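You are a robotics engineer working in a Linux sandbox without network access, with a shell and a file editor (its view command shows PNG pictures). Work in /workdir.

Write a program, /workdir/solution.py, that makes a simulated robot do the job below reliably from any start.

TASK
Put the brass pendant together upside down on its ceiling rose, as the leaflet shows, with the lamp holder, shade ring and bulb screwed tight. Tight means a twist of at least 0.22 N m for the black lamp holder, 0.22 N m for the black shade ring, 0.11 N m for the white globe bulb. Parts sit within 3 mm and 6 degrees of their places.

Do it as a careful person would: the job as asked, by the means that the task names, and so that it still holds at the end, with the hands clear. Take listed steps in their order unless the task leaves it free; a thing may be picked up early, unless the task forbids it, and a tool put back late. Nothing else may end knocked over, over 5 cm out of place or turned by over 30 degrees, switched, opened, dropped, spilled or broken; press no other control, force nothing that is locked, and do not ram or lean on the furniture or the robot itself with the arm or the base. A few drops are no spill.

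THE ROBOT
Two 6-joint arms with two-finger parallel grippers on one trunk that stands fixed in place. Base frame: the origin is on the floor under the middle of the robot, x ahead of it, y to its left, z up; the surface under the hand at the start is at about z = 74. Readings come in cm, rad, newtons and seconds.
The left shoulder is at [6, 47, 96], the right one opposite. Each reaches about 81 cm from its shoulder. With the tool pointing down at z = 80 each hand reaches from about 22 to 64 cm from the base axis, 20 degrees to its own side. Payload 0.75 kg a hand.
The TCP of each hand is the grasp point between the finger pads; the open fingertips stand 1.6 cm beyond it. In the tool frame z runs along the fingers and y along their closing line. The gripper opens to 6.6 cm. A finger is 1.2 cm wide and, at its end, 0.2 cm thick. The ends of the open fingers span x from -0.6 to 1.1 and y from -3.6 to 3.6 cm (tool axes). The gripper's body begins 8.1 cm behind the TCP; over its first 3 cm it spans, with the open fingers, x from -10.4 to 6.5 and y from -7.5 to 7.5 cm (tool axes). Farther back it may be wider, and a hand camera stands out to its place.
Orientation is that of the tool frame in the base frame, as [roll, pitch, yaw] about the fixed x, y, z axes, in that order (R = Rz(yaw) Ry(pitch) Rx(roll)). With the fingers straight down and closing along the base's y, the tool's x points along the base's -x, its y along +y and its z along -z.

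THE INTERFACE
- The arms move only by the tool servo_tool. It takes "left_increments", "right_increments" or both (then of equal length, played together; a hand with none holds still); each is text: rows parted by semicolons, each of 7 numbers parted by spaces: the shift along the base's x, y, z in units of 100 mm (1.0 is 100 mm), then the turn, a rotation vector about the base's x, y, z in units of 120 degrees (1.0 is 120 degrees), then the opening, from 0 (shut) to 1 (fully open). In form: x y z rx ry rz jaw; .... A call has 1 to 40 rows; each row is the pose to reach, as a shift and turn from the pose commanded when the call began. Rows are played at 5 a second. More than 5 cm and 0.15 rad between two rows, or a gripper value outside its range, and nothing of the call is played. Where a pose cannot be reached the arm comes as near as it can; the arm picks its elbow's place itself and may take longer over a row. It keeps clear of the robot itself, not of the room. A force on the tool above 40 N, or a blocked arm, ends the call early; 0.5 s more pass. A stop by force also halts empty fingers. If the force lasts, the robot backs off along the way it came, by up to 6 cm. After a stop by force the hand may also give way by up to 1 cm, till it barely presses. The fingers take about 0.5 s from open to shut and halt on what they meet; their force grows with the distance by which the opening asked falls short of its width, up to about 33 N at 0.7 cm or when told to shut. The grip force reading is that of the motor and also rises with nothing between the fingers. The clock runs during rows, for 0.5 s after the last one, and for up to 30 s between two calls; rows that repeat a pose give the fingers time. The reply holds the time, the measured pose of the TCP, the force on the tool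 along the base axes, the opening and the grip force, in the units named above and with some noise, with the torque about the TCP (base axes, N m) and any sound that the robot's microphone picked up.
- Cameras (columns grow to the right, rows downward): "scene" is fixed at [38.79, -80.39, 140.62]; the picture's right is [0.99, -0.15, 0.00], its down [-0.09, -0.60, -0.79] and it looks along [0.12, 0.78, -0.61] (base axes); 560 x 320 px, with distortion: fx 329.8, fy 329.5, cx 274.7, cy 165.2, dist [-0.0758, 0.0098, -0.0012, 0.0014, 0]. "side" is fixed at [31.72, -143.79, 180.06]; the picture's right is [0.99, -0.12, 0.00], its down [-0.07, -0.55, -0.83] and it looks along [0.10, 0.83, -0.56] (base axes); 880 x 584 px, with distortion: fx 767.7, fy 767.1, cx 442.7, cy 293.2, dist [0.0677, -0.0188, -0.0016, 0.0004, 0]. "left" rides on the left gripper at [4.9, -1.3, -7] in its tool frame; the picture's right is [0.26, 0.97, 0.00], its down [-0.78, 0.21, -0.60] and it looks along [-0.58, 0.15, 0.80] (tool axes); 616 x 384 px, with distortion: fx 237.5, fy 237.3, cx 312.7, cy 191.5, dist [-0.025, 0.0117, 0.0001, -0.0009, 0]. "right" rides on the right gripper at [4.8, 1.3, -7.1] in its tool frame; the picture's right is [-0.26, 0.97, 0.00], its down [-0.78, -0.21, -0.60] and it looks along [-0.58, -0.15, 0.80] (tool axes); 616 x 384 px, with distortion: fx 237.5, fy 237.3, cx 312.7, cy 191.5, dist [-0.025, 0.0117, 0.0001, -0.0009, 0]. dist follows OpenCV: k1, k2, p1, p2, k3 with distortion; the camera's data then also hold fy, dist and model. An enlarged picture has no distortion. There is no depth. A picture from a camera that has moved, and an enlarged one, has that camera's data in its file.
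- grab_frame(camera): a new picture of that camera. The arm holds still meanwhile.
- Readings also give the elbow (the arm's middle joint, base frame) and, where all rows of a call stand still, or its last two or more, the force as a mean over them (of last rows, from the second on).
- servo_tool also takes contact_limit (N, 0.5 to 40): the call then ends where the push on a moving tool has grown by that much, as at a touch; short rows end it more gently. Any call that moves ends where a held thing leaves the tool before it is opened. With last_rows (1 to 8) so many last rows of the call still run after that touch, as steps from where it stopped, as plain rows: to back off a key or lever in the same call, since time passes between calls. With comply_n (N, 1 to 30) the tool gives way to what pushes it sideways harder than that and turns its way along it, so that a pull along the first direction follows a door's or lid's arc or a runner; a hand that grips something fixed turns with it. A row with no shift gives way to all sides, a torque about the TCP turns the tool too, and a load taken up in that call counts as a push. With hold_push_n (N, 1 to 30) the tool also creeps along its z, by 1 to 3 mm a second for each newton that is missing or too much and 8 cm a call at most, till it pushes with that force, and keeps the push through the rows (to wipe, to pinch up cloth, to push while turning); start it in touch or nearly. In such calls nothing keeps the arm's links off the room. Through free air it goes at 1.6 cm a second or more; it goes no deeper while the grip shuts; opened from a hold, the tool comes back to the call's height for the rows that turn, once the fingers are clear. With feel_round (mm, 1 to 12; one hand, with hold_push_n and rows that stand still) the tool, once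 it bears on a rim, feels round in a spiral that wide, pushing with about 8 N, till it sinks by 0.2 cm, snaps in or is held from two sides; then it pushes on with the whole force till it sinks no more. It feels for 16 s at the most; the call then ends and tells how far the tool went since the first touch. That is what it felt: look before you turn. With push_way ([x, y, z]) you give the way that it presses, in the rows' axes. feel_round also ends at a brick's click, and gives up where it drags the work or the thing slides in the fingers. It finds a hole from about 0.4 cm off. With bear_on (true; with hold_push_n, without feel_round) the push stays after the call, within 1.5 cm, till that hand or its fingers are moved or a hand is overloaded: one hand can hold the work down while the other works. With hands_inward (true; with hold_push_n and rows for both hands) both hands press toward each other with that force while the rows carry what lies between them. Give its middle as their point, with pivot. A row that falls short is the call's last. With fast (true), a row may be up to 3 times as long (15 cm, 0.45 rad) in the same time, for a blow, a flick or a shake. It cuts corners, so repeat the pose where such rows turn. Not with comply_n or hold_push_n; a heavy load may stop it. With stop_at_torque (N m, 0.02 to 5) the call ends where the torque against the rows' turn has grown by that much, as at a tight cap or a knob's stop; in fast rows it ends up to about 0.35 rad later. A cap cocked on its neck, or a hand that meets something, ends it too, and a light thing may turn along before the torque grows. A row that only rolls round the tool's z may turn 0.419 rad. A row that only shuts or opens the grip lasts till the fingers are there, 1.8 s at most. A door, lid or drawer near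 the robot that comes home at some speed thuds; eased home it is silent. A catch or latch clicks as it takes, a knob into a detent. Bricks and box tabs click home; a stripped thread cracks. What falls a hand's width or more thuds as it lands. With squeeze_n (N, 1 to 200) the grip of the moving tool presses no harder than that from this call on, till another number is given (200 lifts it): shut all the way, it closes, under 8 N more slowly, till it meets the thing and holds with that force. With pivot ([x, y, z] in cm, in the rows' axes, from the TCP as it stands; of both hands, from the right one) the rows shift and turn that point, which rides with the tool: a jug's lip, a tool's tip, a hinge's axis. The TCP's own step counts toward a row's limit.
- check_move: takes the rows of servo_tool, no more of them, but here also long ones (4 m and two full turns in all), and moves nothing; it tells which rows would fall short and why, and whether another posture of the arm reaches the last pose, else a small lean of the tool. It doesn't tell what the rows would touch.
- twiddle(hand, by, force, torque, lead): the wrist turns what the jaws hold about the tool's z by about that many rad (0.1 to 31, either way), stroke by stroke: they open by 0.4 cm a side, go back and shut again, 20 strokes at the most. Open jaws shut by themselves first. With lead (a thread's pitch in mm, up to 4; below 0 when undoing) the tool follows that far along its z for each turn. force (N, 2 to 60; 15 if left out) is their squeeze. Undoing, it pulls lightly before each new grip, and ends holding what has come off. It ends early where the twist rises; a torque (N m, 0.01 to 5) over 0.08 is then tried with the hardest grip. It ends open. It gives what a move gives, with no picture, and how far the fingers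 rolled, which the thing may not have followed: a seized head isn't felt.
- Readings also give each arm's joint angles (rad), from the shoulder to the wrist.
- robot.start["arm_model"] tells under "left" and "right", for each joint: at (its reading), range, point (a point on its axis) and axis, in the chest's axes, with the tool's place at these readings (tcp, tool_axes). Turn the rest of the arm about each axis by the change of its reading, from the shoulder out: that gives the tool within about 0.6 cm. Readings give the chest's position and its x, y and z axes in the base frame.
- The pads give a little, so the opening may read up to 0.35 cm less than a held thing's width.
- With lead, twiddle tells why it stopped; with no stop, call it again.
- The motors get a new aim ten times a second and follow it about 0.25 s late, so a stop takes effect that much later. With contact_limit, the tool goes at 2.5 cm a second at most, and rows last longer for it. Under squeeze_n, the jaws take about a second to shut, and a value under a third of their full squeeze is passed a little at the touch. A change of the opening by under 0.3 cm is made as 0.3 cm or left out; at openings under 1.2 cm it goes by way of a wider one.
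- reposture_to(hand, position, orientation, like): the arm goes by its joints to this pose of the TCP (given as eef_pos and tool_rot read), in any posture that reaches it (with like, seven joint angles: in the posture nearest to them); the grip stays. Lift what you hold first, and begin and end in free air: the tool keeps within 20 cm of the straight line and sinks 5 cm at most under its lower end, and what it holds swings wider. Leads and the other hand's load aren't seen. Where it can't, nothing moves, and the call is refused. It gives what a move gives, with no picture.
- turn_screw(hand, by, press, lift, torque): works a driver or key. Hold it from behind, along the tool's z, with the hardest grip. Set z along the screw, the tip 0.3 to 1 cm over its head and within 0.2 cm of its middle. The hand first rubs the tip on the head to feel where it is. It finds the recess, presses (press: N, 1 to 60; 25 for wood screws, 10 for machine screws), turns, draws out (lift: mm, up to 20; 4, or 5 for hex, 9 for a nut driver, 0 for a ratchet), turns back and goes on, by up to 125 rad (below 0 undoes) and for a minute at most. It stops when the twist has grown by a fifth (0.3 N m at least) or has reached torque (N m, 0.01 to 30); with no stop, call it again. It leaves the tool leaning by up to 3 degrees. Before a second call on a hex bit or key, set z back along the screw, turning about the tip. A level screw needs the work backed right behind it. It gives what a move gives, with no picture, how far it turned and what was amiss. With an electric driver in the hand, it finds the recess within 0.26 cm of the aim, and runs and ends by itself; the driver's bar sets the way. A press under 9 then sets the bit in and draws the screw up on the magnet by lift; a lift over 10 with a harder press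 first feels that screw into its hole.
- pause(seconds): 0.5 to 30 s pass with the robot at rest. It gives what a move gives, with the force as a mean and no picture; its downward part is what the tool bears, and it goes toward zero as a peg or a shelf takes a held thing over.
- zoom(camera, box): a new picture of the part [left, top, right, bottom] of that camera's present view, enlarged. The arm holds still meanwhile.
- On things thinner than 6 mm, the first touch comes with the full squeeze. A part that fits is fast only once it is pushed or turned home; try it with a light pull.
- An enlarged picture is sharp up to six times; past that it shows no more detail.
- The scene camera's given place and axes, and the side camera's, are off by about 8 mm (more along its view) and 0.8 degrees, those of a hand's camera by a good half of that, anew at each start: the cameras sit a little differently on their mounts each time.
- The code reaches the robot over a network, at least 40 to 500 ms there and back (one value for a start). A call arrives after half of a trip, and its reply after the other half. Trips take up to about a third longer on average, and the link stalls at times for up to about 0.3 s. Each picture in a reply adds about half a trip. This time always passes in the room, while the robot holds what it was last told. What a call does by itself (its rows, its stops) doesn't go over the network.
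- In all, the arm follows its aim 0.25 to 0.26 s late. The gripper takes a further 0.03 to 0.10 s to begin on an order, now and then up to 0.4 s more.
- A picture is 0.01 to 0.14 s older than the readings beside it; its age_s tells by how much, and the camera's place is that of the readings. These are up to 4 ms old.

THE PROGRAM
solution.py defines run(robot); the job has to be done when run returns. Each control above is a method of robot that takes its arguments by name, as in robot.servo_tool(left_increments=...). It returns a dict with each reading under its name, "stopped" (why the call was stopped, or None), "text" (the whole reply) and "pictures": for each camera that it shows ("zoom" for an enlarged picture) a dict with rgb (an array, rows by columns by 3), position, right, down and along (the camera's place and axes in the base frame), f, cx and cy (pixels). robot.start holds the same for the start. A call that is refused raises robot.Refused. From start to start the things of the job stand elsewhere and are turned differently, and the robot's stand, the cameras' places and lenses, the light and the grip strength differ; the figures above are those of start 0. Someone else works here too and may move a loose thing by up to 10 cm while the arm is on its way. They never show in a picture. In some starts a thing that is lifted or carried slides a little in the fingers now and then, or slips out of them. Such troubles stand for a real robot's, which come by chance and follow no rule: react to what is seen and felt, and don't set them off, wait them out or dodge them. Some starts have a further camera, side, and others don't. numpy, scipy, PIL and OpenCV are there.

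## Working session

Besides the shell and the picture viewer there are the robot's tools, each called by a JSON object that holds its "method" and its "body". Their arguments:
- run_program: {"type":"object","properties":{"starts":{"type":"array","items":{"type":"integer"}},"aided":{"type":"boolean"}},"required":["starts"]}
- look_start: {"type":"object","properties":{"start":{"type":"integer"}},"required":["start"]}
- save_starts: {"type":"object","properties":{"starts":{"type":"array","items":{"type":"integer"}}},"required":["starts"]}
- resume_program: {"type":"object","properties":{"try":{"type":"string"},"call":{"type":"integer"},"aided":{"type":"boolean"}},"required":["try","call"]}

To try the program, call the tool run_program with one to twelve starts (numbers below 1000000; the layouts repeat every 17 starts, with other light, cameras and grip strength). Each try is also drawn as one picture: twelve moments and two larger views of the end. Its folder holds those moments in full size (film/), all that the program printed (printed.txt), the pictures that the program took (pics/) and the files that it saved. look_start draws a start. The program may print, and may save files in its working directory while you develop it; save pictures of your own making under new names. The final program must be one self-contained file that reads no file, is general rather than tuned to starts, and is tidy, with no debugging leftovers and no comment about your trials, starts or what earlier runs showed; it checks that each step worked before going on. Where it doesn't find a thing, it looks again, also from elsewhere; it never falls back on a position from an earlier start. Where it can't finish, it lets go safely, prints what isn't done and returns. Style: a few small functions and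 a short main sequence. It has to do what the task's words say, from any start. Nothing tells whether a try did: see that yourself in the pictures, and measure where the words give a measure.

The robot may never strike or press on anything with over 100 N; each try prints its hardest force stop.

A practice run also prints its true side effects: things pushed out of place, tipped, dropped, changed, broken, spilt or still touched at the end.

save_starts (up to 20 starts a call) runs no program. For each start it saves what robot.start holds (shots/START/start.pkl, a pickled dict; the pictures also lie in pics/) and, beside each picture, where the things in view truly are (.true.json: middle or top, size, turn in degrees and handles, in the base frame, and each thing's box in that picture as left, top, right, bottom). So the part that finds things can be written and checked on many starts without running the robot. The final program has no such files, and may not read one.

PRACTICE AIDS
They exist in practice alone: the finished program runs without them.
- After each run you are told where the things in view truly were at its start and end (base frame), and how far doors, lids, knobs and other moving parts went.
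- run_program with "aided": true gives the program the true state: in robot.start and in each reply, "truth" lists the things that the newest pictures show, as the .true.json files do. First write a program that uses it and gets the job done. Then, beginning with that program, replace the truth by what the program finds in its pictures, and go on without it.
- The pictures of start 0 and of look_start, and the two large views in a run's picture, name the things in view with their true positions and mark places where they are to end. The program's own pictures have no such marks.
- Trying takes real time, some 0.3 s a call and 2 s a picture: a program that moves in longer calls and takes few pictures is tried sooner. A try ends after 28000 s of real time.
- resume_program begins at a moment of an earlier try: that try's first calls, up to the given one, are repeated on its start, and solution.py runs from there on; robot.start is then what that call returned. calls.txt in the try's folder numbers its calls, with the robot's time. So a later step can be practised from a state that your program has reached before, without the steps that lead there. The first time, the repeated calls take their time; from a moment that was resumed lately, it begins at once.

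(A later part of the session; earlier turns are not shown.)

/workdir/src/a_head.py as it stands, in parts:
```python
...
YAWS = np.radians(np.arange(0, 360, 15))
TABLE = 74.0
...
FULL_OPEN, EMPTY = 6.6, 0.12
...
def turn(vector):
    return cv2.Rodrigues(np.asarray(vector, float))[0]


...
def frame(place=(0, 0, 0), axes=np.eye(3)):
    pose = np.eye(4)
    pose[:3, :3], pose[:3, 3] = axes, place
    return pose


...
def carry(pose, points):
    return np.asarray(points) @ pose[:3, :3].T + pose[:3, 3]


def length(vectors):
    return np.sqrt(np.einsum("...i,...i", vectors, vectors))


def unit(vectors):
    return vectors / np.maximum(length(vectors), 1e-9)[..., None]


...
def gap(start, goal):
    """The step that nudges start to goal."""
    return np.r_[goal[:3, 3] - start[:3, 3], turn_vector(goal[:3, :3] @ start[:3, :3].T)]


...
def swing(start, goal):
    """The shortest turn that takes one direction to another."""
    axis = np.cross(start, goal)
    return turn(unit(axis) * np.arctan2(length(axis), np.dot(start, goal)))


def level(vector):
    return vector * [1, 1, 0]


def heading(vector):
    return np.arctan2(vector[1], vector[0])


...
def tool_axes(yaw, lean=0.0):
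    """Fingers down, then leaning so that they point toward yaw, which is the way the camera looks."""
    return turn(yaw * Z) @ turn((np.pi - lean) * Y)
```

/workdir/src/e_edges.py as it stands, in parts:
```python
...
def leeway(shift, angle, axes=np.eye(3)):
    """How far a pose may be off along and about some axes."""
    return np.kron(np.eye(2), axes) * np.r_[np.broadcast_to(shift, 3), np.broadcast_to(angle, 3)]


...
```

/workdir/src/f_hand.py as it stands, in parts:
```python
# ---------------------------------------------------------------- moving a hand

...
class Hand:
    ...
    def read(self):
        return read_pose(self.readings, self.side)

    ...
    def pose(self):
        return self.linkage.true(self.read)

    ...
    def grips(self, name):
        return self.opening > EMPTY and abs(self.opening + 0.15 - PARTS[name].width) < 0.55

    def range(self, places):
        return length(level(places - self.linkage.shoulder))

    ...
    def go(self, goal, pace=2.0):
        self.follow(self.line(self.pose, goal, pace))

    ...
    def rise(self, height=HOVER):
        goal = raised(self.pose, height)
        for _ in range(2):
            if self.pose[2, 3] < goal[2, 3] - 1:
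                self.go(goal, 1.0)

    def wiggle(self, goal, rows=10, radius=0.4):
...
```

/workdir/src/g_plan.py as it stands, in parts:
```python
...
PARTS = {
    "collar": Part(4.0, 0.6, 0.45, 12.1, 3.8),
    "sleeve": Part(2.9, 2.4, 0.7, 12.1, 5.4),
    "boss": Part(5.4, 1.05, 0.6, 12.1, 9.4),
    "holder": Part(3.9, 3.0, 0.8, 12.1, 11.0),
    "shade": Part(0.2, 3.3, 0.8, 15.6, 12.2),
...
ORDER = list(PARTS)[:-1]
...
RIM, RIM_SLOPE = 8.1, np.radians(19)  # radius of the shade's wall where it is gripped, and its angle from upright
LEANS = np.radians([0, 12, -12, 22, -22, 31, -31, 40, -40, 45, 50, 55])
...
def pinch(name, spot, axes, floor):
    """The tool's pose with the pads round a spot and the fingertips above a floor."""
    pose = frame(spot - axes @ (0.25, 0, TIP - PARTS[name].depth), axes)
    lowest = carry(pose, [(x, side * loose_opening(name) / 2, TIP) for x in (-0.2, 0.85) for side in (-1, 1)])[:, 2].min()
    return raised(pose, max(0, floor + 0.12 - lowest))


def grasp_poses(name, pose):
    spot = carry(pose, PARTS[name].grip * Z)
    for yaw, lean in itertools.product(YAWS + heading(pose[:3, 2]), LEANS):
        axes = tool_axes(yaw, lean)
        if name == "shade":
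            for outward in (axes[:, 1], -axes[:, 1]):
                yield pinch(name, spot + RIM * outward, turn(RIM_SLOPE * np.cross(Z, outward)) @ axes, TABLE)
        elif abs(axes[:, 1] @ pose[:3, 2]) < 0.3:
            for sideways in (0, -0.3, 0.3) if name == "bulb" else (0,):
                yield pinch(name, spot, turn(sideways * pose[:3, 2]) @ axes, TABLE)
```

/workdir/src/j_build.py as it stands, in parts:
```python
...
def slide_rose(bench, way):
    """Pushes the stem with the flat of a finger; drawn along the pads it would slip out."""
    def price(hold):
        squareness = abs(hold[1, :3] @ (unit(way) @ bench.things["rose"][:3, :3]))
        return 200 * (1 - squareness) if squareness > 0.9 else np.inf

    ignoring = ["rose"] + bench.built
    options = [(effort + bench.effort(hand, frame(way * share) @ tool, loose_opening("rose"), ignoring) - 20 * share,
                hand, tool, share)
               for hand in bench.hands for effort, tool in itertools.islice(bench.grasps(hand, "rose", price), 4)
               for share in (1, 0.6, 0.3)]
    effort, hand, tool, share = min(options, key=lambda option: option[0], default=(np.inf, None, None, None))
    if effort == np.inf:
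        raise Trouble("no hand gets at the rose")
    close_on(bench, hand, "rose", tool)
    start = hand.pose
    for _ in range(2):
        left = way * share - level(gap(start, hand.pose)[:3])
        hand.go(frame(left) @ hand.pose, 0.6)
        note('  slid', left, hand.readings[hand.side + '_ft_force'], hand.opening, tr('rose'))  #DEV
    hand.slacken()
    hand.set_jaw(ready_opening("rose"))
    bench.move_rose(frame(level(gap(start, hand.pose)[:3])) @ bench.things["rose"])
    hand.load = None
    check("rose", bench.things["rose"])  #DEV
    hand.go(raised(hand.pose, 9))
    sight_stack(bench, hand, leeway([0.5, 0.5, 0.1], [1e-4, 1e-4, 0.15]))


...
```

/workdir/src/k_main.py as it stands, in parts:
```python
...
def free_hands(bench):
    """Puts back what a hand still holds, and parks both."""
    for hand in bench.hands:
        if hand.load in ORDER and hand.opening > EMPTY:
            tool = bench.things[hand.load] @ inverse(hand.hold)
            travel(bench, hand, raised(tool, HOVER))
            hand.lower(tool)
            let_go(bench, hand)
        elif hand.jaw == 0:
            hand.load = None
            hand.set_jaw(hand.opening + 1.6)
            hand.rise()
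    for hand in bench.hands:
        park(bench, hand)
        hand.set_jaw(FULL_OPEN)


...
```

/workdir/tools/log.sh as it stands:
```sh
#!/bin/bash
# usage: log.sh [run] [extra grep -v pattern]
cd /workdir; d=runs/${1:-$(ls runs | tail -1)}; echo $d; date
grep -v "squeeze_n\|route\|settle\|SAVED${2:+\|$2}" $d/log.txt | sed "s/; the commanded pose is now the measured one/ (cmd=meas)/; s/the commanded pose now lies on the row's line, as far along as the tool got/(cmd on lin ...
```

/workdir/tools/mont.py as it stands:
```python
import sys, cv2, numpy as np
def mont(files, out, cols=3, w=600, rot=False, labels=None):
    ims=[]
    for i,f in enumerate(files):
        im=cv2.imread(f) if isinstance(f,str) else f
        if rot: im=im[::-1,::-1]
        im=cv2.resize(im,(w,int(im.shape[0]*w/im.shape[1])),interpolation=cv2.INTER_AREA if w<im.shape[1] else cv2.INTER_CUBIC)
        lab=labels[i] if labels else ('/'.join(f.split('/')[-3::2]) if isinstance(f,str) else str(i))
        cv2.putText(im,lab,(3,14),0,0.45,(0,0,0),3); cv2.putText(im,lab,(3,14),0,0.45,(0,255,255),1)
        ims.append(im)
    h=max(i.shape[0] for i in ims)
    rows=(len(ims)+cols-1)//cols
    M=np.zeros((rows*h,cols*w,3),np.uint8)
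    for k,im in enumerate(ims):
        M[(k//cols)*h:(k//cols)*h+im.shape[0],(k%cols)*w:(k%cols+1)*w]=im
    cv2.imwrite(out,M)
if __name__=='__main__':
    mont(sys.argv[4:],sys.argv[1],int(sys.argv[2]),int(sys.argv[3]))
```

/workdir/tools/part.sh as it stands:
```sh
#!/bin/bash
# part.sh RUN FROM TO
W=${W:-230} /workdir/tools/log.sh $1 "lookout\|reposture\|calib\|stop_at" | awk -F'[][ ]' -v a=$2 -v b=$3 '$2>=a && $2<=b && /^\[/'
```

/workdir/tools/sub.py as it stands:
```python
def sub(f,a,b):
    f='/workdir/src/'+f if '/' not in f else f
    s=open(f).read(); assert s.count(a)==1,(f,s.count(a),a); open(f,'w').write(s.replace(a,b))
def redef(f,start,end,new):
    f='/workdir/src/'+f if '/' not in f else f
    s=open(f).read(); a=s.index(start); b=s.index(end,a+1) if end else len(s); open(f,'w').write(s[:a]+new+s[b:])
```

```bash
cd /workdir && tools/part.sh 025_start46 50 130 | grep -v "vs truth \(leaf\|blo\|wash\|ring\|bulb\|coll\|boss\|slee\|hold\)" | cut -c1-260; echo ...; tools/part.sh 025_start46 436 454 | cut -c1-260; tools/part.sh 025_start46 505 521 | grep -v "vs truth" | cut -c1-260;  tools/part.sh 025_start46 571 592 | grep -v "vs truth" | cut -c1-260
```

```text
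[53 91s] fingers left 0.687 [ 0.06 0.04 -0.03]
[54 91s] fingers right 0.834 [0.03 0.03 0.04]
[54 91s] vs truth shade [ 0.08 -0.38 -0.02] tilt 0.0/0
[54 91s] vs truth rose [ 0.03 -0.24 0.06] tilt 0.0/0
[54 91s] track [37.6 -7.8 74.01] []
[54 91s] TAKE rose right [39.36 -5.03 80.21] z [ 0. -0. -1.] x [-0.93 0.36 -0. ]
[58 127s] TROUBLE the rose is not where it was
[107 210s] vs truth shade [ 0.07 -0.38 -0.03] tilt 0.0/0
[107 210s] vs truth rose [ 0.05 -0.21 0.07] tilt 0.0/0
[107 210s] track [37.6 -7.8 74.02] []
[107 210s] TAKE rose left [45.85 -2.84 80.23] z [ 0.25 -0.45 -0.86] x [-0.42 0.75 -0.52]
[112 231s] vs truth rose [ 0.01 -0.14 0.17] tilt 0.0/0
[120 238s] lower [-0.01 -0.14 0.25] [-0.32 0.08 -0.39] [ 2.43 2.14 1.78 1.39 0.84 0.27 0.28 -0.25]
[122 244s] slid [-8.35 -4.79 0. ] [9.7, 2.9, 5.7] 0.99 rose [42.6, -4.6, 80.1] yaw 171.0 tilt 0
[123 247s] slid [-5.03 -2.98 0. ] [3.8, 14.9, 5.1] 1.0 rose [37.9, -7.6, 80.1] yaw 169.0 tilt 0
[125 249s] vs truth rose [1.3 0.5 0.17] tilt 0.0/0
[127 251s] TROUBLE the rose is not where it was
...
[438 680s] seated holder 0.807 0.806 [0.03 0.02 0.03] 0.282
[438 680s] vs truth holder [-0.01 -0.27 0.05] tilt 0.3/0
[438 680s] FETCH shade 1.222
[438 680s] TAKE shade right [ 34.19 -34.08 78.05] z [-0.06 -0.32 -0.95] x [-0.98 0.18 -0. ]
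[442 686s] vs truth shade [ 0.08 -0.49 -0.09] tilt 0.0/0
[450 693s] lower [0.05 0.07 0.1 ] [ 0.13 0.09 -0.02] [ 2.45 2.01 1.6 1.33 0.94 0.53 0.31 -0.1 ]
[452 696s] TROUBLE the fingers do not hold the shade
[505 786s] FETCH shade 1.223
[505 786s] TAKE shade right [ 33.8 -34.17 78.08] z [-0.09 -0.31 -0.95] x [-0.96 0.29 -0. ]
[517 807s] lower [0.12 0.09 0.07] [ 0.18 -0.38 -0.08] [ 2.62 2.01 1.69 1.36 1.1 0.65 0.26 -0.07]
[520 811s] TROUBLE the fingers do not hold the shade
[571 894s] FETCH shade 1.226
[571 894s] TAKE shade right [ 33.18 -36.33 78.07] z [-0.11 -0.31 -0.95] x [-0.94 0.34 -0. ]
[582 914s] lower [-0.01 0.2 -0.01] [-0.02 0.17 0.32] [2.52 2.15 1.66 1.18 0.73 0.37 0.01]
[585 916s] hold [ 0.73 -6.68 6.21] [ 0.74 -17.5 ] 0.26
[585 916s] MOUNT shade
[590 924s] hold [ 0.77 -6.66 6.18] [ 0.4 -17.4] 0.26
```

```bash
cd /workdir && cat tools/part.sh; grep -E "^\[(451|452|518|519|520|583|584) " runs/025_start46/log.txt | cut -c1-300; grep -E "^\[(34[3-7]) " runs/025_start47/log.txt | cut -c1-300; ls runs/025_start46 | head -40; sed -n '450,453p' runs/025_start46/calls.txt | cut -c1-400; ls runs/025_start46/fit_00* runs/025_start46/fit_01[0-3]*
```

```text
#!/bin/bash
# part.sh RUN FROM TO
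W=${W:-230} /workdir/tools/log.sh $1 "lookout\|reposture\|calib\|stop_at" | awk -F'[][ ]' -v a=$2 -v b=$3 '$2>=a && $2<=b && /^\[/'
[451 695s]   > servo_tool right {'squeeze_n': 200}   [33.82, -34.55, 77.78] F [1.5, 1.1, 3.9] M [0.07, -0.03, -0.02] open 0.0 19.3
[452 696s] TROUBLE the fingers do not hold the shade
[452 696s] SAVED
[518 809s]   > servo_tool right {'squeeze_n': 200}   [33.51, -34.34, 77.96] F [-0.8, 2.9, 5.8] M [-0.09, 0.16, -0.07] open 0.0 21.3
[520 811s] TROUBLE the fingers do not hold the shade
[520 811s] SAVED
[583 915s]   > servo_tool right {'squeeze_n': 200}   [32.83, -36.56, 77.94] F [-2.1, -1.8, 3.2] M [0.18, -0.09, 0.02] open 0.26 27.9
[344 508s]    lower [0.13 0.08 0.1 ] [-0.13 -0.37  0.14] [ 2.81  2.36  2.    1.77  1.38  1.05  0.47  0.14 -0.1 ]
[345 509s]   > servo_tool right {'squeeze_n': 200}   [50.57, -51.09, 77.79] F [0.6, -1.0, 4.8] M [0.1, 0.13, 0.02] open 0.0 24.8
[347 511s] TROUBLE the fingers do not hold the shade
[347 511s] SAVED
calls.txt
dev.pkl
film
film.png
fit_0053_x_0.jpg
fit_0054_x_1.jpg
fit_0058_rose_2.jpg
fit_0112_rose_3.jpg
fit_0127_rose_4.jpg
fit_0180_collar_5.jpg
fit_0190_collar_6.jpg
fit_0195_collar_7.jpg
fit_0196_rose_8.jpg
fit_0197_x_9.jpg
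fit_0224_collar_10.jpg
fit_0229_sleeve_11.jpg
fit_0240_sleeve_12.jpg
fit_0245_sleeve_13.jpg
fit_0246_x_14.jpg
fit_0247_x_15.jpg
fit_0268_sleeve_16.jpg
fit_0272_boss_17.jpg
fit_0283_boss_18.jpg
fit_0287_boss_19.jpg
fit_0288_x_20.jpg
fit_0289_x_21.jpg
fit_0310_boss_22.jpg
fit_0317_holder_23.jpg
fit_0328_holder_24.jpg
fit_0332_holder_25.jpg
fit_0333_x_26.jpg
fit_0334_x_27.jpg
fit_0354_holder_28.jpg
fit_0357_holder_29.jpg
fit_0367_holder_30.jpg
fit_0374_holder_31.jpg
fit_0384_holder_32.jpg
fit_0395_holder_33.jpg
fit_0406_holder_34.jpg
fit_0414_holder_35.jpg
450 693.1 s servo_tool
451 694.6 s servo_tool
452 695.8 s servo_tool
453 697.6 s servo_tool
runs/025_start46/fit_0053_x_0.jpg
runs/025_start46/fit_0054_x_1.jpg
runs/025_start46/fit_0058_rose_2.jpg
runs/025_start46/fit_0112_rose_3.jpg
runs/025_start46/fit_0127_rose_4.jpg
```

```bash
cd /workdir && R=runs/025_start46; python3 tools/mont.py tmp/m.jpg 3 520 $R/fit_0058* $R/fit_0112* $R/fit_0127* $R/fit_0442* $R/fit_05[01]*shade* $R/fit_0585*; ls $R/pics | awk -F_ '{print $1}' | uniq | tr '\n' ' ' | cut -c1-600
```

```text
000 008 010 013 015 019 023 025 028 030 033 035 038 040 043 045 049 053 055 058 060 063 065 066 068 072 073 079 082 084 086 090 092 095 097 099 102 104 106 109 111 113 117 119 121 124 126 128 130 135 136 152 159 161 163 166 168 170 172 174 177 179 181 183 185 187 190 192 194 196 198 201 203 205 210 211 221 227 228 229 256 257 262 263 274 279 280 281 303 304 307 308 319 324 325 326 346 347 354 355 366 371 372 373 392 393 396 407 414 425 436 448 456 467 477 481 484 485 503 505 507 509 512 516 518 520 522 524 526 528 530 532 534 537 541 543 545 547 549 551 554 555 574 576 578 580 583 585 587 589 
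```

View /workdir/tmp/m.jpg

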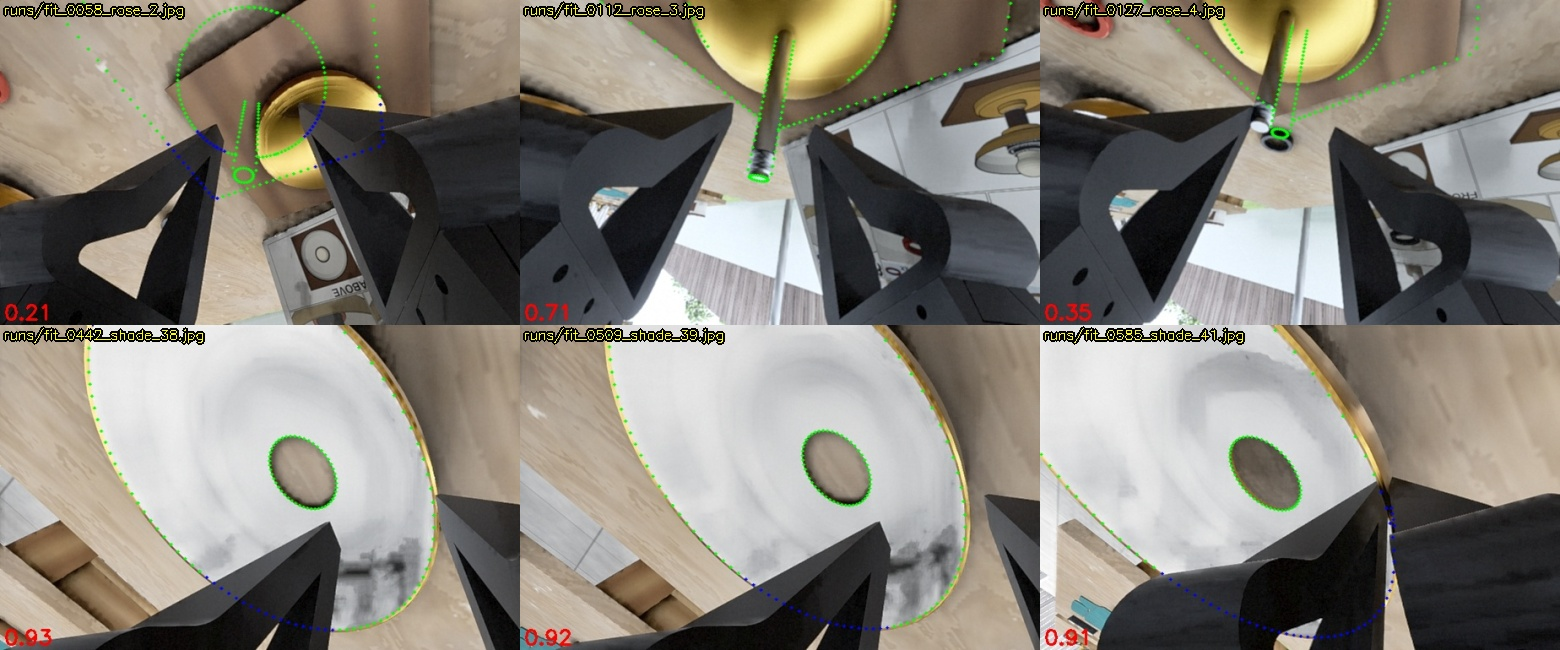

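```bash
cd /workdir; R=runs/025_start59; tools/part.sh 025_start59 294 460 | grep -v "vs truth \(leaf\|blo\|ring\|bulb\|coll\|boss\|slee\|shad\|rose\)" | cut -c1-220; grep -E "^\[(37[6-9]|45[2-4]) " $R/log.txt | cut -c1-200;  python3 tools/mont.py tmp/m.jpg 3 520 $(ls $R/fit_0[345]*holder* | tail -7 | head -6)
```

```text
[295 429s] vs truth holder [-0.1 -0.06 -0.15] tilt 0.0/0
[295 429s] TAKE holder right [26.98 -0.42 77.65] z [ 0. 0. -1.] x [-0.33 -0.95 -0. ]
[301 443s] vs truth holder [-0.16 0.07 -0.11] tilt 0.0/0
[308 450s] lower [0.09 0.06 0.14] [ 0.16 -0.27 0.05] [ 2.34 2.09 1.63 1.1 0.69 0.28 -0.14]
[312 454s] hold [0.18 0.04 3.52] [-0.04 0.08] 3.78
[312 454s] vs truth holder [-0.25 0.11 -0.05] tilt 0.6/0
[312 454s] MOUNT holder
[313 457s] > right {} STOP:row 6 (right hand): the held thing left the tool (cmd=meas) [26.78, 0.8, 91.84] F [1.4, 3.2, 1.1] M [-0.13, 0.13, -0.01] open 0.0 25.5
[313 457s] TROUBLE the holder slipped out of the fingers
[364 546s] vs truth holder [-0.31 0.06 -0.02] tilt 99.0/99
[364 546s] vs truth washer [-0.16 0.08 0.01] tilt 0.0/0
[364 546s] FETCH holder 11.736
[364 546s] handy right 8.18 [ 33.08 -48.92 76.64]
[364 546s] TAKE holder right [ 27.05 -14.52 76.97] z [-0. 0. -1.] x [ 0.63 -0.78 -0. ]
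[368 569s] vs truth holder [-0.3 0.12 -0.13] tilt 99.0/99
[376 577s] lower [0. 0.11 0.16] [ 0.28 -0.09 0.07] [ 2.5 1.93 1.38 0.97 0.74 0.4 0.12 -0.16]
[380 581s] TROUBLE the holder does not sit in the fingers as it should
[389 593s] lower [ 0.01 -0.06 -0.02] [-0.06 -0.12 0.06] [2.41 1.94 1.5 1.04 0.72 0.39 0.02]
[440 676s] vs truth holder [-0.28 0.01 -0.02] tilt 99.0/99
[440 676s] vs truth washer [-0.19 0.05 0. ] tilt 0.0/0
[440 676s] FETCH holder inf
[440 676s] handy right 8.428 [ 33.82 -48.74 76.64]
[440 676s] TAKE holder right [ 27.02 -14.89 76.97] z [ 0. -0. -1.] x [-0.76 0.65 -0. ]
[444 696s] vs truth holder [-0.18 0.06 -0.07] tilt 99.0/99
[451 704s] lower [-0.1 -0.15 -0.1 ] [-0.26 0.39 0.07] [2.51 1.98 1.51 1.14 0.67 0.31 0.1 ]
[455 708s] TROUBLE the holder does not sit in the fingers as it should
[376 577s]    lower [0.   0.11 0.16] [ 0.28 -0.09  0.07] [ 2.5   1.93  1.38  0.97  0.74  0.4   0.12 -0.16]
[377 579s]   > servo_tool right {'squeeze_n': 200}   [26.87, -14.08, 76.63] F [0.6, -0.1, 0.5] M [0.0, 0.06, -0.08] open 3.78 32.7
[452 706s]   > servo_tool right {'squeeze_n': 200}   [27.09, -14.27, 76.99] F [0.5, -0.2, 5.8] M [0.0, 0.11, -0.03] open 3.86 32.9
```

View /workdir/tmp/m.jpg

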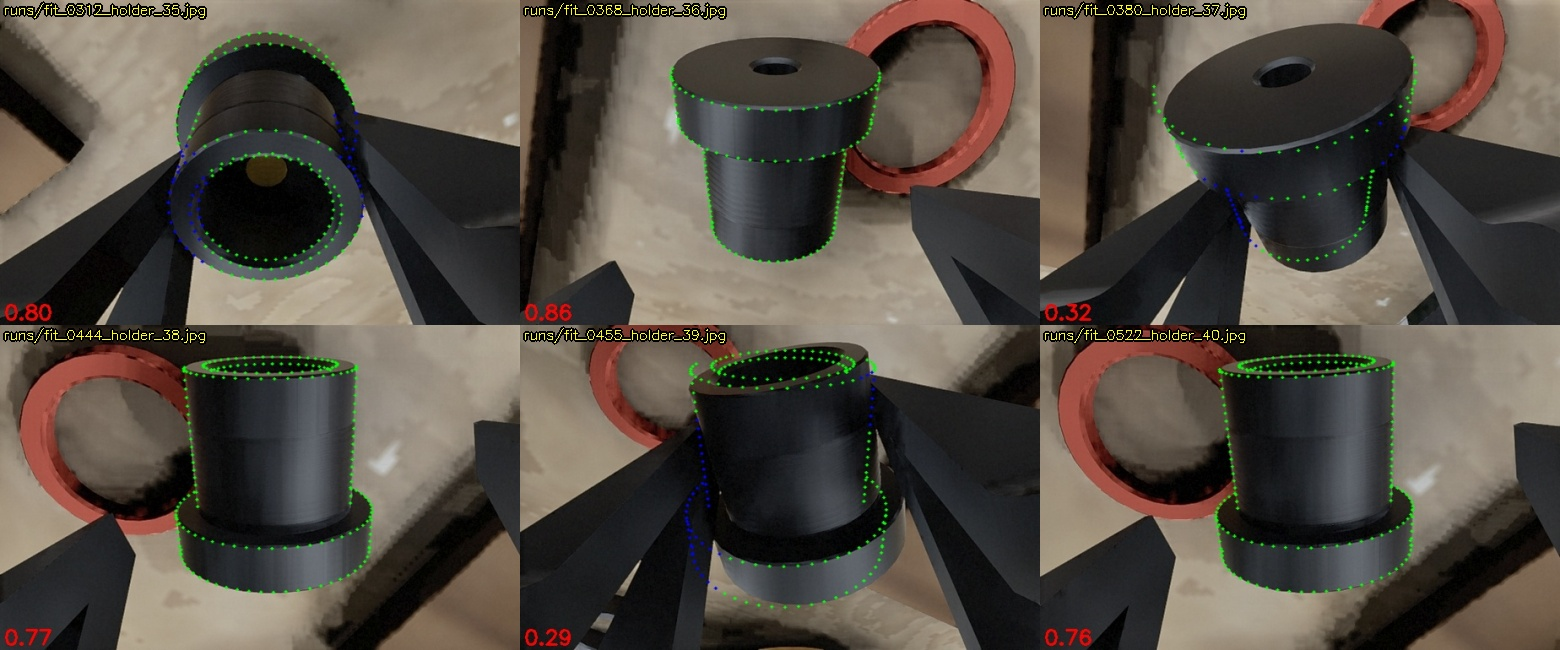

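```bash
cd /workdir; python3 - <<'E'
import glob,re,os
for f in sorted(glob.glob('runs/*/log.txt')):
    L=open(f).read().split('\n')
    n=sum('TAKE' in l and 'rose' not in l for l in L)
    out=[]
    for i,l in enumerate(L):
        if 'left the tool' in l:
            name=[x for x in L[:i] if 'TAKE' in x]
            name=name[-1].split()[3] if name else '?'
            pos=re.findall(r'\[[^\[\]]*\]',l)[1]
            after=[x for x in L[i:i+40] if 'vs truth '+name in x]
            tk=[x for x in L[i:i+60] if 'TAKE '+name in x]
            out.append((l.split(']')[0][1:],name,pos,after[0].split()[-1] if after else '', re.findall(r'\[[^\[\]]*\]',tk[0])[1] if tk else ''))
    if n>1 or out: print(f.split('/')[1],n,out)
E
```

```text
009_start8 0 [('21 403s', '?', "['stopped in row 4 (left hand): the held thing left the tool; the commanded pose is now the measured one']", '', '')]Traceback (most recent call last):
  File "<stdin>", line 10, in <module>
IndexError: list index out of range
```

```bash
cd /workdir && cat > tools/slips.py <<'E'
import glob,re,os
for f in sorted(glob.glob('/workdir/runs/*/log.txt')):
    L=open(f).read().split('\n')
    n=sum('TAKE' in l and 'rose' not in l for l in L)
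    out=[]
    V=lambda l:(re.findall(r'\[[-\d., ]*\]',l)+[''])[0]
    for i,l in enumerate(L):
        if 'left the tool' in l and 'TROUBLE' not in l:
            name=[x for x in L[:i] if 'TAKE' in x]
            name=name[-1].split()[3] if name else '?'
            after=[x for x in L[i:i+40] if 'vs truth '+name in x]
            tk=[x for x in L[i:i+60] if 'TAKE '+name in x]
            out.append(' '.join((l.split(']')[0][1:],name,V(l),after[0].split()[-1] if after else '', V(tk[0]) if tk else '')))
    if n>1 or out: print(f.split('/')[3],n,*out,sep=' | ')
E
python3 tools/slips.py | cut -c1-250
```

```text
009_start8 | 0 | 21 403s ? [36.59, 1.56, 88.46]  
011_start3 | 5 | 167 327s holder [45.21, 5.15, 94.55]   | run_path>.Trouble: the right hand was stopped in row 8 (right hand): the held thing left the tool; the commanded pose is now the measured one holder   
012_start3 | 1 | 168 324s holder [45.18, 4.76, 94.16]   | run_path>.Trouble: the right hand was stopped in row 9 (right hand): the held thing left the tool; the commanded pose is now the measured one holder   
014_start3 | 2 | 199 621s shade [59.43, -33.02, 95.76]   | 201 621s shade   
015_start3 | 4
018_start2 | 14 | 175 305s boss [30.7, -2.09, 78.06] 0.0/0 [30.23 -2.44 76.04] | 558 918s bulb [32.54, -1.68, 90.19] 78.0/78 [41.72 -9.65 76.53]
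020_start34 | 2 | 148 292s rose [45.55, -7.22, 79.7] 0.0/0 [47.74 -5.91 80.24] | 211 410s rose [44.81, -8.1, 79.64] 0.0/0 [47.06 -6.57 80.25] | 278 548s rose [43.76, -9.54, 79.63]  
020_start45 | 8 | 68 152s rose [31.09, -3.28, 79.6] 0.0/0 [37.13 -1.62 80.24] | 135 287s rose [33.54, -3.82, 79.44] 0.0/0 
021_start34 | 10
021_start41 | 11
021_start50 | 10 | 129 208s rose [45.66, -6.27, 80.7] 0.0/0 [47.31 -5.19 80.23]
022_start2 | 13
022_start3 | 11 | 88 175s collar [59.6, 8.12, 85.16] 0.0/0 [59.22  7.88 75.93]
022_start35 | 9 | 264 431s holder [41.08, -14.7, 89.07] 0.7/0 
022_start38 | 11
022_start44 | 10
022_start48 | 9
025_start40 | 11
025_start43 | 9
025_start46 | 10
025_start47 | 10
025_start59 | 10 | 313 457s holder [26.78, 0.8, 91.84] 99.0/99 [ 27.05 -14.52  76.97]
025_start61 | 10
```

```bash
cd /workdir && for r in 025_start46 025_start59 025_start61 025_start40 025_start43; do echo $r; grep -n -B2 -A3 "slid" runs/$r/log.txt | grep -v "lower\|TAKE\|SAVED\|FETCH" | sed -e "s/{'hand.*}//" | cut -c1-170; done; cat tools/sub.py; cat tools/plan2.sh
```

```text
025_start46
40-[121 240s]   > servo_tool left {'squeeze_n': 200}   [45.34, -3.05, 79.59] F [-1.6, 2.4, 4.5] M [0.16, 0.02, 0.0] open 0.97 27.8
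41:[122 244s]   slid [-8.35 -4.79  0.  ] [9.7, 2.9, 5.7] 0.99 rose [42.6, -4.6, 80.1] yaw 171.0 tilt 0
42:[123 247s]   slid [-5.03 -2.98  0.  ] [3.8, 14.9, 5.1] 1.0 rose [37.9, -7.6, 80.1] yaw 169.0 tilt 0
43-[124 248s]   > reposture_to left    [34.91, -9.22, 79.5] F [-2.7, -4.3, 0.0] M [0.19, 0.33, -0.03] open 0.97 28.4
44-[125 249s]     vs truth rose [1.3  0.5  0.17] tilt 0.0/0
45-[127 251s] TROUBLE the rose is not where it was
025_start59
23-[66 141s]   > servo_tool right {'squeeze_n': 200}   [36.1, 0.41, 80.14] F [-1.8, -3.1, 4.7] M [0.02, 0.23, -0.03] open 0.97 32.6
24:[67 145s]   slid [  4.68 -10.17   0.  ] [-4.0, 14.7, -0.2] 1.0 rose [38.5, -6.9, 80.1] yaw 5.0 tilt 0
25:[68 147s]   slid [ 3.21 -3.03  0.  ] [-4.5, -0.2, -2.2] 0.97 rose [43.5, -12.0, 80.0] yaw 0.0 tilt 0
26-[69 148s]   > reposture_to right    [43.08, -12.07, 79.62] F [1.8, 0.4, -0.3] M [-0.17, 0.1, -0.07] open 0.97 33.1
27-[70 150s]     vs truth rose [-0.67  0.11  0.02] tilt 0.0/0
28-[72 152s]     vs truth rose [-0.19  0.06  0.09] tilt 0.0/0
025_start61
56-[149 280s]   > servo_tool left {'squeeze_n': 200}   [51.19, -1.63, 80.41] F [0.2, 1.1, 4.1] M [0.23, 0.17, -0.08] open 0.97 22.3
57:[151 286s]   slid [-15.05  -4.87   0.  ] [11.4, -0.9, -1.0] 1.0 rose [41.7, -3.9, 80.1] yaw -73.0 tilt 0
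58:[152 289s]   slid [-5.01 -2.91  0.  ] [2.0, 6.2, 0.1] 0.99 rose [33.9, -8.2, 80.1] yaw -75.0 tilt 0
59-[153 290s]   > reposture_to left    [32.83, -8.28, 79.95] F [-0.7, -0.1, 0.7] M [0.12, 0.21, -0.06] open 0.98 21.9
60-[154 291s]     vs truth rose [0.25 0.39 0.  ] tilt 0.0/0
61-[156 293s]     vs truth rose [-0.11 -0.    0.06] tilt 0.0/0
025_start40
23-[66 142s]   > servo_tool right {'squeeze_n': 200}   [52.25, -11.06, 80.07] F [-6.2, -5.2, 2.3] M [0.17, -0.15, 0.04] open 0.97 33.3
24:[67 145s]   slid [-5.06 -5.98  0.  ] [8.9, 11.4, -0.3] 0.97 rose [47.1, -16.5, 80.0] yaw 4.0 tilt 0
25:[68 146s]   slid [ 0.24 -0.99  0.  ] [7.9, 11.9, -0.5] 0.97 rose [46.9, -16.9, 80.0] yaw 4.0 tilt 0
26-[69 147s]   > reposture_to right    [46.77, -16.36, 79.68] F [-1.6, -1.5, -2.9] M [0.09, -0.17, 0.04] open 0.97 32.9
27-[70 148s]     vs truth rose [-0.08  0.05  0.03] tilt 0.0/0
28-[72 150s]     vs truth rose [-0.07  0.    0.05] tilt 0.0/0
025_start43
37-[97 177s]   > servo_tool right {'squeeze_n': 200}   [48.81, -7.58, 79.68] F [-9.7, -7.5, 1.9] M [0.18, -0.41, -0.03] open 0.97 30.9
38:[98 181s]   slid [-8.96 -1.67  0.  ] [12.4, 3.6, 0.4] 0.99 rose [41.7, -10.0, 80.1] yaw -174.0 tilt 0
39:[99 182s]   slid [-1.98  1.28  0.  ] [11.2, 0.5, 2.7] 0.99 rose [40.2, -9.4, 80.1] yaw -174.0 tilt 0
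40-[100 184s]   > reposture_to right    [39.57, -9.27, 79.42] F [-3.5, 0.1, -2.5] M [-0.07, 0.0, -0.05] open 0.97 30.9
41-[101 185s]     vs truth rose [ 0.9  -0.82  0.08] tilt 0.0/0
42-[103 187s]     vs truth rose [ 0.04 -0.18  0.03] tilt 0.0/0
def sub(f,a,b):
    f='/workdir/src/'+f if '/' not in f else f
    s=open(f).read(); assert s.count(a)==1,(f,s.count(a),a); open(f,'w').write(s.replace(a,b))
def redef(f,start,end,new):
    f='/workdir/src/'+f if '/' not in f else f
    s=open(f).read(); a=s.index(start); b=s.index(end,a+1) if end else len(s); open(f,'w').write(s[:a]+new+s[b:])
#!/bin/bash
cd /workdir; OMP_NUM_THREADS=1 python3 tools/plantest.py "range(9)" > tmp/p1.txt 2>&1 & OMP_NUM_THREADS=1 python3 tools/plantest.py "range(9,17)" > tmp/p2.txt 2>&1; wait; cat tmp/p1.txt tmp/p2.txt | sed 's/  */ /g' | cut -c1-200
```

```bash
cd /workdir && rm -rf tmp/src_ctx5 && cp -r src tmp/src_ctx5 && python3 - <<'E'
import sys; sys.path.insert(0,'tools')
from sub import *
sub('f_hand.py','return self.opening > EMPTY and abs(self.opening + 0.15 - PARTS[name].width) < 0.55','return abs(self.opening + 0.15 - PARTS[name].width) < 0.55')
sub('k_main.py','if hand.load in ORDER and hand.opening > EMPTY:','if hand.load in ORDER and (hand.opening > EMPTY or hand.grips(hand.load)):')
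sub('j_build.py','''    for _ in range(2):
        left = way * share - level(gap(start, hand.pose)[:3])
        hand.go(frame(left) @ hand.pose, 0.6)
''','''    for most in (np.inf, 2, 2, 2):
        left = way * share - level(gap(start, hand.pose)[:3])
        if left @ unit(way) > 1 or most > 2:
            hand.go(frame(unit(left) * min(most, length(left))) @ hand.pose, 0.6)
''')
sub('j_build.py','leeway([0.5, 0.5, 0.1], [1e-4, 1e-4, 0.15])','leeway([0.8, 0.8, 0.1], [1e-4, 1e-4, 0.15])')
redef('g_plan.py','def grasp_poses','# ------','''def grasp_poses(name, pose):
    spot, axis = carry(pose, PARTS[name].grip * Z), pose[:3, 2]
    for yaw, lean in itertools.product(YAWS + heading(axis), LEANS):
        axes = tool_axes(yaw, lean)
        if name == "shade":
            axes = swing(Z, axis) @ axes
            for outward in (axes[:, 1], -axes[:, 1]):
                yield pinch(name, spot + RIM * outward, turn(RIM_SLOPE * np.cross(axis, outward)) @ axes, TABLE)
        elif abs(axes[:, 1] @ axis) < 0.3:
            if name != "bulb":
                axes = swing(axes[:, 1], np.cross(axis, np.cross(axes[:, 1], axis))) @ axes
            for sideways in (0, -0.3, 0.3) if abs(axis[2]) < 0.5 else (0,):
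                yield pinch(name, spot, turn(sideways * axis) @ axes, TABLE)


''') if False else None
s=open('src/g_plan.py').read(); print(s[s.index('def grasp_poses'):][-300:])
E
cat tools/plantest.py; cat tools/lib.py
```

```text
eld pinch(name, spot + RIM * outward, turn(RIM_SLOPE * np.cross(Z, outward)) @ axes, TABLE)
        elif abs(axes[:, 1] @ pose[:3, 2]) < 0.3:
            for sideways in (0, -0.3, 0.3) if name == "bulb" else (0,):
                yield pinch(name, spot, turn(sideways * pose[:3, 2]) @ axes, TABLE)



# dry-run of the planner on the found layouts, with a fake robot that goes where it is told
import sys,os,json,glob,pickle,time
os.chdir('/workdir/tmp')
exec(open('/workdir/solution.py').read())
V=len(sys.argv)>2
def note(*a,v=1):
    if V and v<2 or str(a[0]).strip() in('track',) and a[2] or (str(a[0]).strip()=='route' and max(a[1])<1.5): print('     ',*a)
check=side=save=glance=look_at=lambda *a:None
def fit(shots,shape,guess,*a,**k): return guess,1.0
Hand.colour_share=lambda *a:1
class Fake:
    def __init__(s,st): s.start=st; s.r={k:v for k,v in st.items()}
    def servo_tool(s,**k):
        sd='left' if 'left_increments' in k else 'right'
        rows=np.array([[float(x) for x in r.split()] for r in k[sd+'_increments'].split(';')])
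        P=[nudged(read_pose(s.r,sd),np.r_[v[:3]*10,v[3:6]*np.radians(120)]) for v in np.vstack([np.zeros(7),rows])]
        for a,b in zip(P,P[1:]):
            g=gap(a,b); assert length(g[:3])<5 and length(g[3:])<.15 and len(rows)<=40,g
        p=P[-1]; s.r[sd+'_eef_pos']=p[:3,3]; s.r[sd+'_tool_rot']=Rotation.from_matrix(p[:3,:3]).as_euler('xyz')
        s.r[sd+'_opening']=rows[-1,6]*6.6 or s.w; return s.r
_co=close_on
def close_on(bench,hand,name,tool):
    hand.robot.w=PARTS[name].width; print(' %s:%s%d'%(name[:4],hand.side[0].upper(),round(-np.degrees(np.arcsin(tool[2,0])))),end='',flush=True); _co(bench,hand,name,tool)
straddle=over_stack; run_down=Hand.slacken=lambda *a:None
def tighten(b,h,n): b.tight.append(n)
def case(n):
    st=pickle.load(open(f'/workdir/shots/{n%17}/start.pkl','rb'))
    robot=Fake(st); rd=dict(st); bench=Bench([Hand(robot,s,rd) for s in('left','right')])
    bench.things,bench.room=pickle.load(open(f'found{17+n%17}.pkl','rb')); return bench
if __name__=='__main__':
  for n in eval(sys.argv[1]):
    bench=case(n); t=time.time(); print(n,sorted(set(SHAPES)-set(bench.things)) or '',end='')
    try: build(bench)
    except Trouble as e: print(' TROUBLE',e,end='')
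    print('  %.0fs'%(time.time()-t),flush=True)
import sys,time,pickle,glob,json,os; sys.path.insert(0,'/workdir/tools')
from mont import mont
for _f in sorted(glob.glob('/workdir/src/[a-y]_*.py')): exec(compile(open(_f).read(),_f,'exec'))
note=lambda *a,**k: print(*a)
np.set_printoptions(suppress=True,linewidth=200,precision=2)
def draw(shot,items,im=None,scale=1):
    if im is None: im=cv2.resize((255*(shot.rgb[...,::-1]/255)**0.7).astype(np.uint8),None,fx=scale,fy=scale,interpolation=cv2.INTER_CUBIC)
    for shape,pose,col in items:
        P=carry(pose,shape.edges(carry(inverse(pose),shot.pose[:3,3]))[0])
        for (u,v),ok in zip((shot.project(P)+.5)*scale-.5,shot.shows(P)):
            if abs(u)<5000 and abs(v)<5000: cv2.circle(im,(int(round(u*16)),int(round(v*16))),18,col if ok else (255,0,0),-1,cv2.LINE_AA,4)
    return im
def pic(f):
    d=json.load(open(f[:-4]+'.json')); d['rgb']=cv2.imread(f)[...,::-1]; return d
def linkages(n):
    st=pickle.load(open(f'/workdir/shots/{n}/start.pkl','rb'))
    return {s:Linkage(np.add(st['arm_model'][s]['point'][1],st['chest position']),inverse(read_pose(st,s))@camera_frame(st['pictures'][s])) for s in('left','right')}
def survey(run,n=None):
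    d=pickle.load(open(f'/workdir/runs/{run}/dev.pkl','rb')); 
    if 'links' in d:
        K={s:Linkage(*l) for s,l in zip(('left','right'),d['links'])}
    else: K=linkages(int(run.split('start')[1]))
    for k,f in zip(K.values(),d['flaws']): k.flaws=f
    fs=sorted(glob.glob(f'/workdir/runs/{run}/pics/*_left.png')+glob.glob(f'/workdir/runs/{run}/pics/*_right.png'),key=lambda f:int(os.path.basename(f).split('_')[0]))[:n]
    S=[Shot(pic(f),K[f.split('_')[-1][:-4]]) for f in fs]
    for s,f in zip(S,fs): s.file=f
    return d,K,S
def runname(n): return os.path.basename(glob.glob(f'/workdir/runs/01[67]_start{n}')[0])
def true_poses(T):
    W={}
    for n,t in T.items():
        R=turn(np.radians(t["yaw"])*Z); W[n]=frame([*t["centre"][:2],TABLE],R)
        if n=="leaflet":
            R=turn(np.radians(t["yaw"]+90)*Z); W[n]=frame(W[n][:3,3]-9.65*R[:,0],R)
    return W
import re
def fits(run,name=None):
    """the recorded zoom fits of a run, each with its Shot and (if logged) true centre"""
    D=f'/workdir/runs/{run}'; d=pickle.load(open(D+'/dev.pkl','rb'))
    K=[Linkage(*l) for l in d['links']]
    for k,f in zip(K,d['flaws']): k.flaws=f
    idx={}
    for j in glob.glob(D+'/pics/*zoom*.json'):
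        m=json.load(open(j)); idx.setdefault((round(m['f'],1),round(m['cx'],1),round(m['cy'],1)),[]).append(j[:-5]+'.png')
    log=open(D+'/log.txt').read().split('\n')
    for F in d['fits']:
        if name and F['name'] not in name.split(): continue
        s=F['shots'][0]; c=[f for f in idx.get((round(s['f'],1),round(s['c'][0],1),round(s['c'][1],1)),[]) if abs(cv2.imread(f).astype(float).sum()-s['sum'])<1]
        if not c: continue
        p=pic(c[0]); F['shot']=min((Shot(p,k,s['opening']) for k in K),key=lambda S:abs(S.pose-s['pose']).sum())
        F['call']=int(F['file'].split('_')[1]); L=[l for l in log if l.startswith('[%d '%F['call'])]
        F['kind']='hold' if any(' hold [' in l for l in L) else 'seated' if any(' seated ' in l for l in L) else 'table'
        e=[l for l in L if 'vs truth' in l]; F['true']=None
        if e and F['name'] in SHAPES and F['name'] in e[0]: F['true']=middle_of(F['name'],F['pose'])-np.array(re.findall(r'\[([^\[\]]*)\]',e[0])[1].split(),float)
        F['cov']=[(SHAPES[n],q) for n,q in F['covers'] if n in SHAPES]
        yield F
def bench_at(run,call=None):
    d=pickle.load(open(f'/workdir/runs/{run}/dev.pkl','rb')); s=d['saves'][call] if call else d
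    st=pickle.load(open('/workdir/shots/0/start.pkl','rb'))
    class R: start=st
    b=Bench([Hand(R,k,dict(st)) for k in('left','right')])
    for h,f,l,o in zip(b.hands,s['flaws'],s['links'],s['hands']): h.linkage.flaws=f; h.linkage.shoulder,h.linkage.mount=l; h.jaw,h.load,h.hold,h.wood=o
    vars(b).update(s['bench']); b.room=s['room']/10
    return b
```

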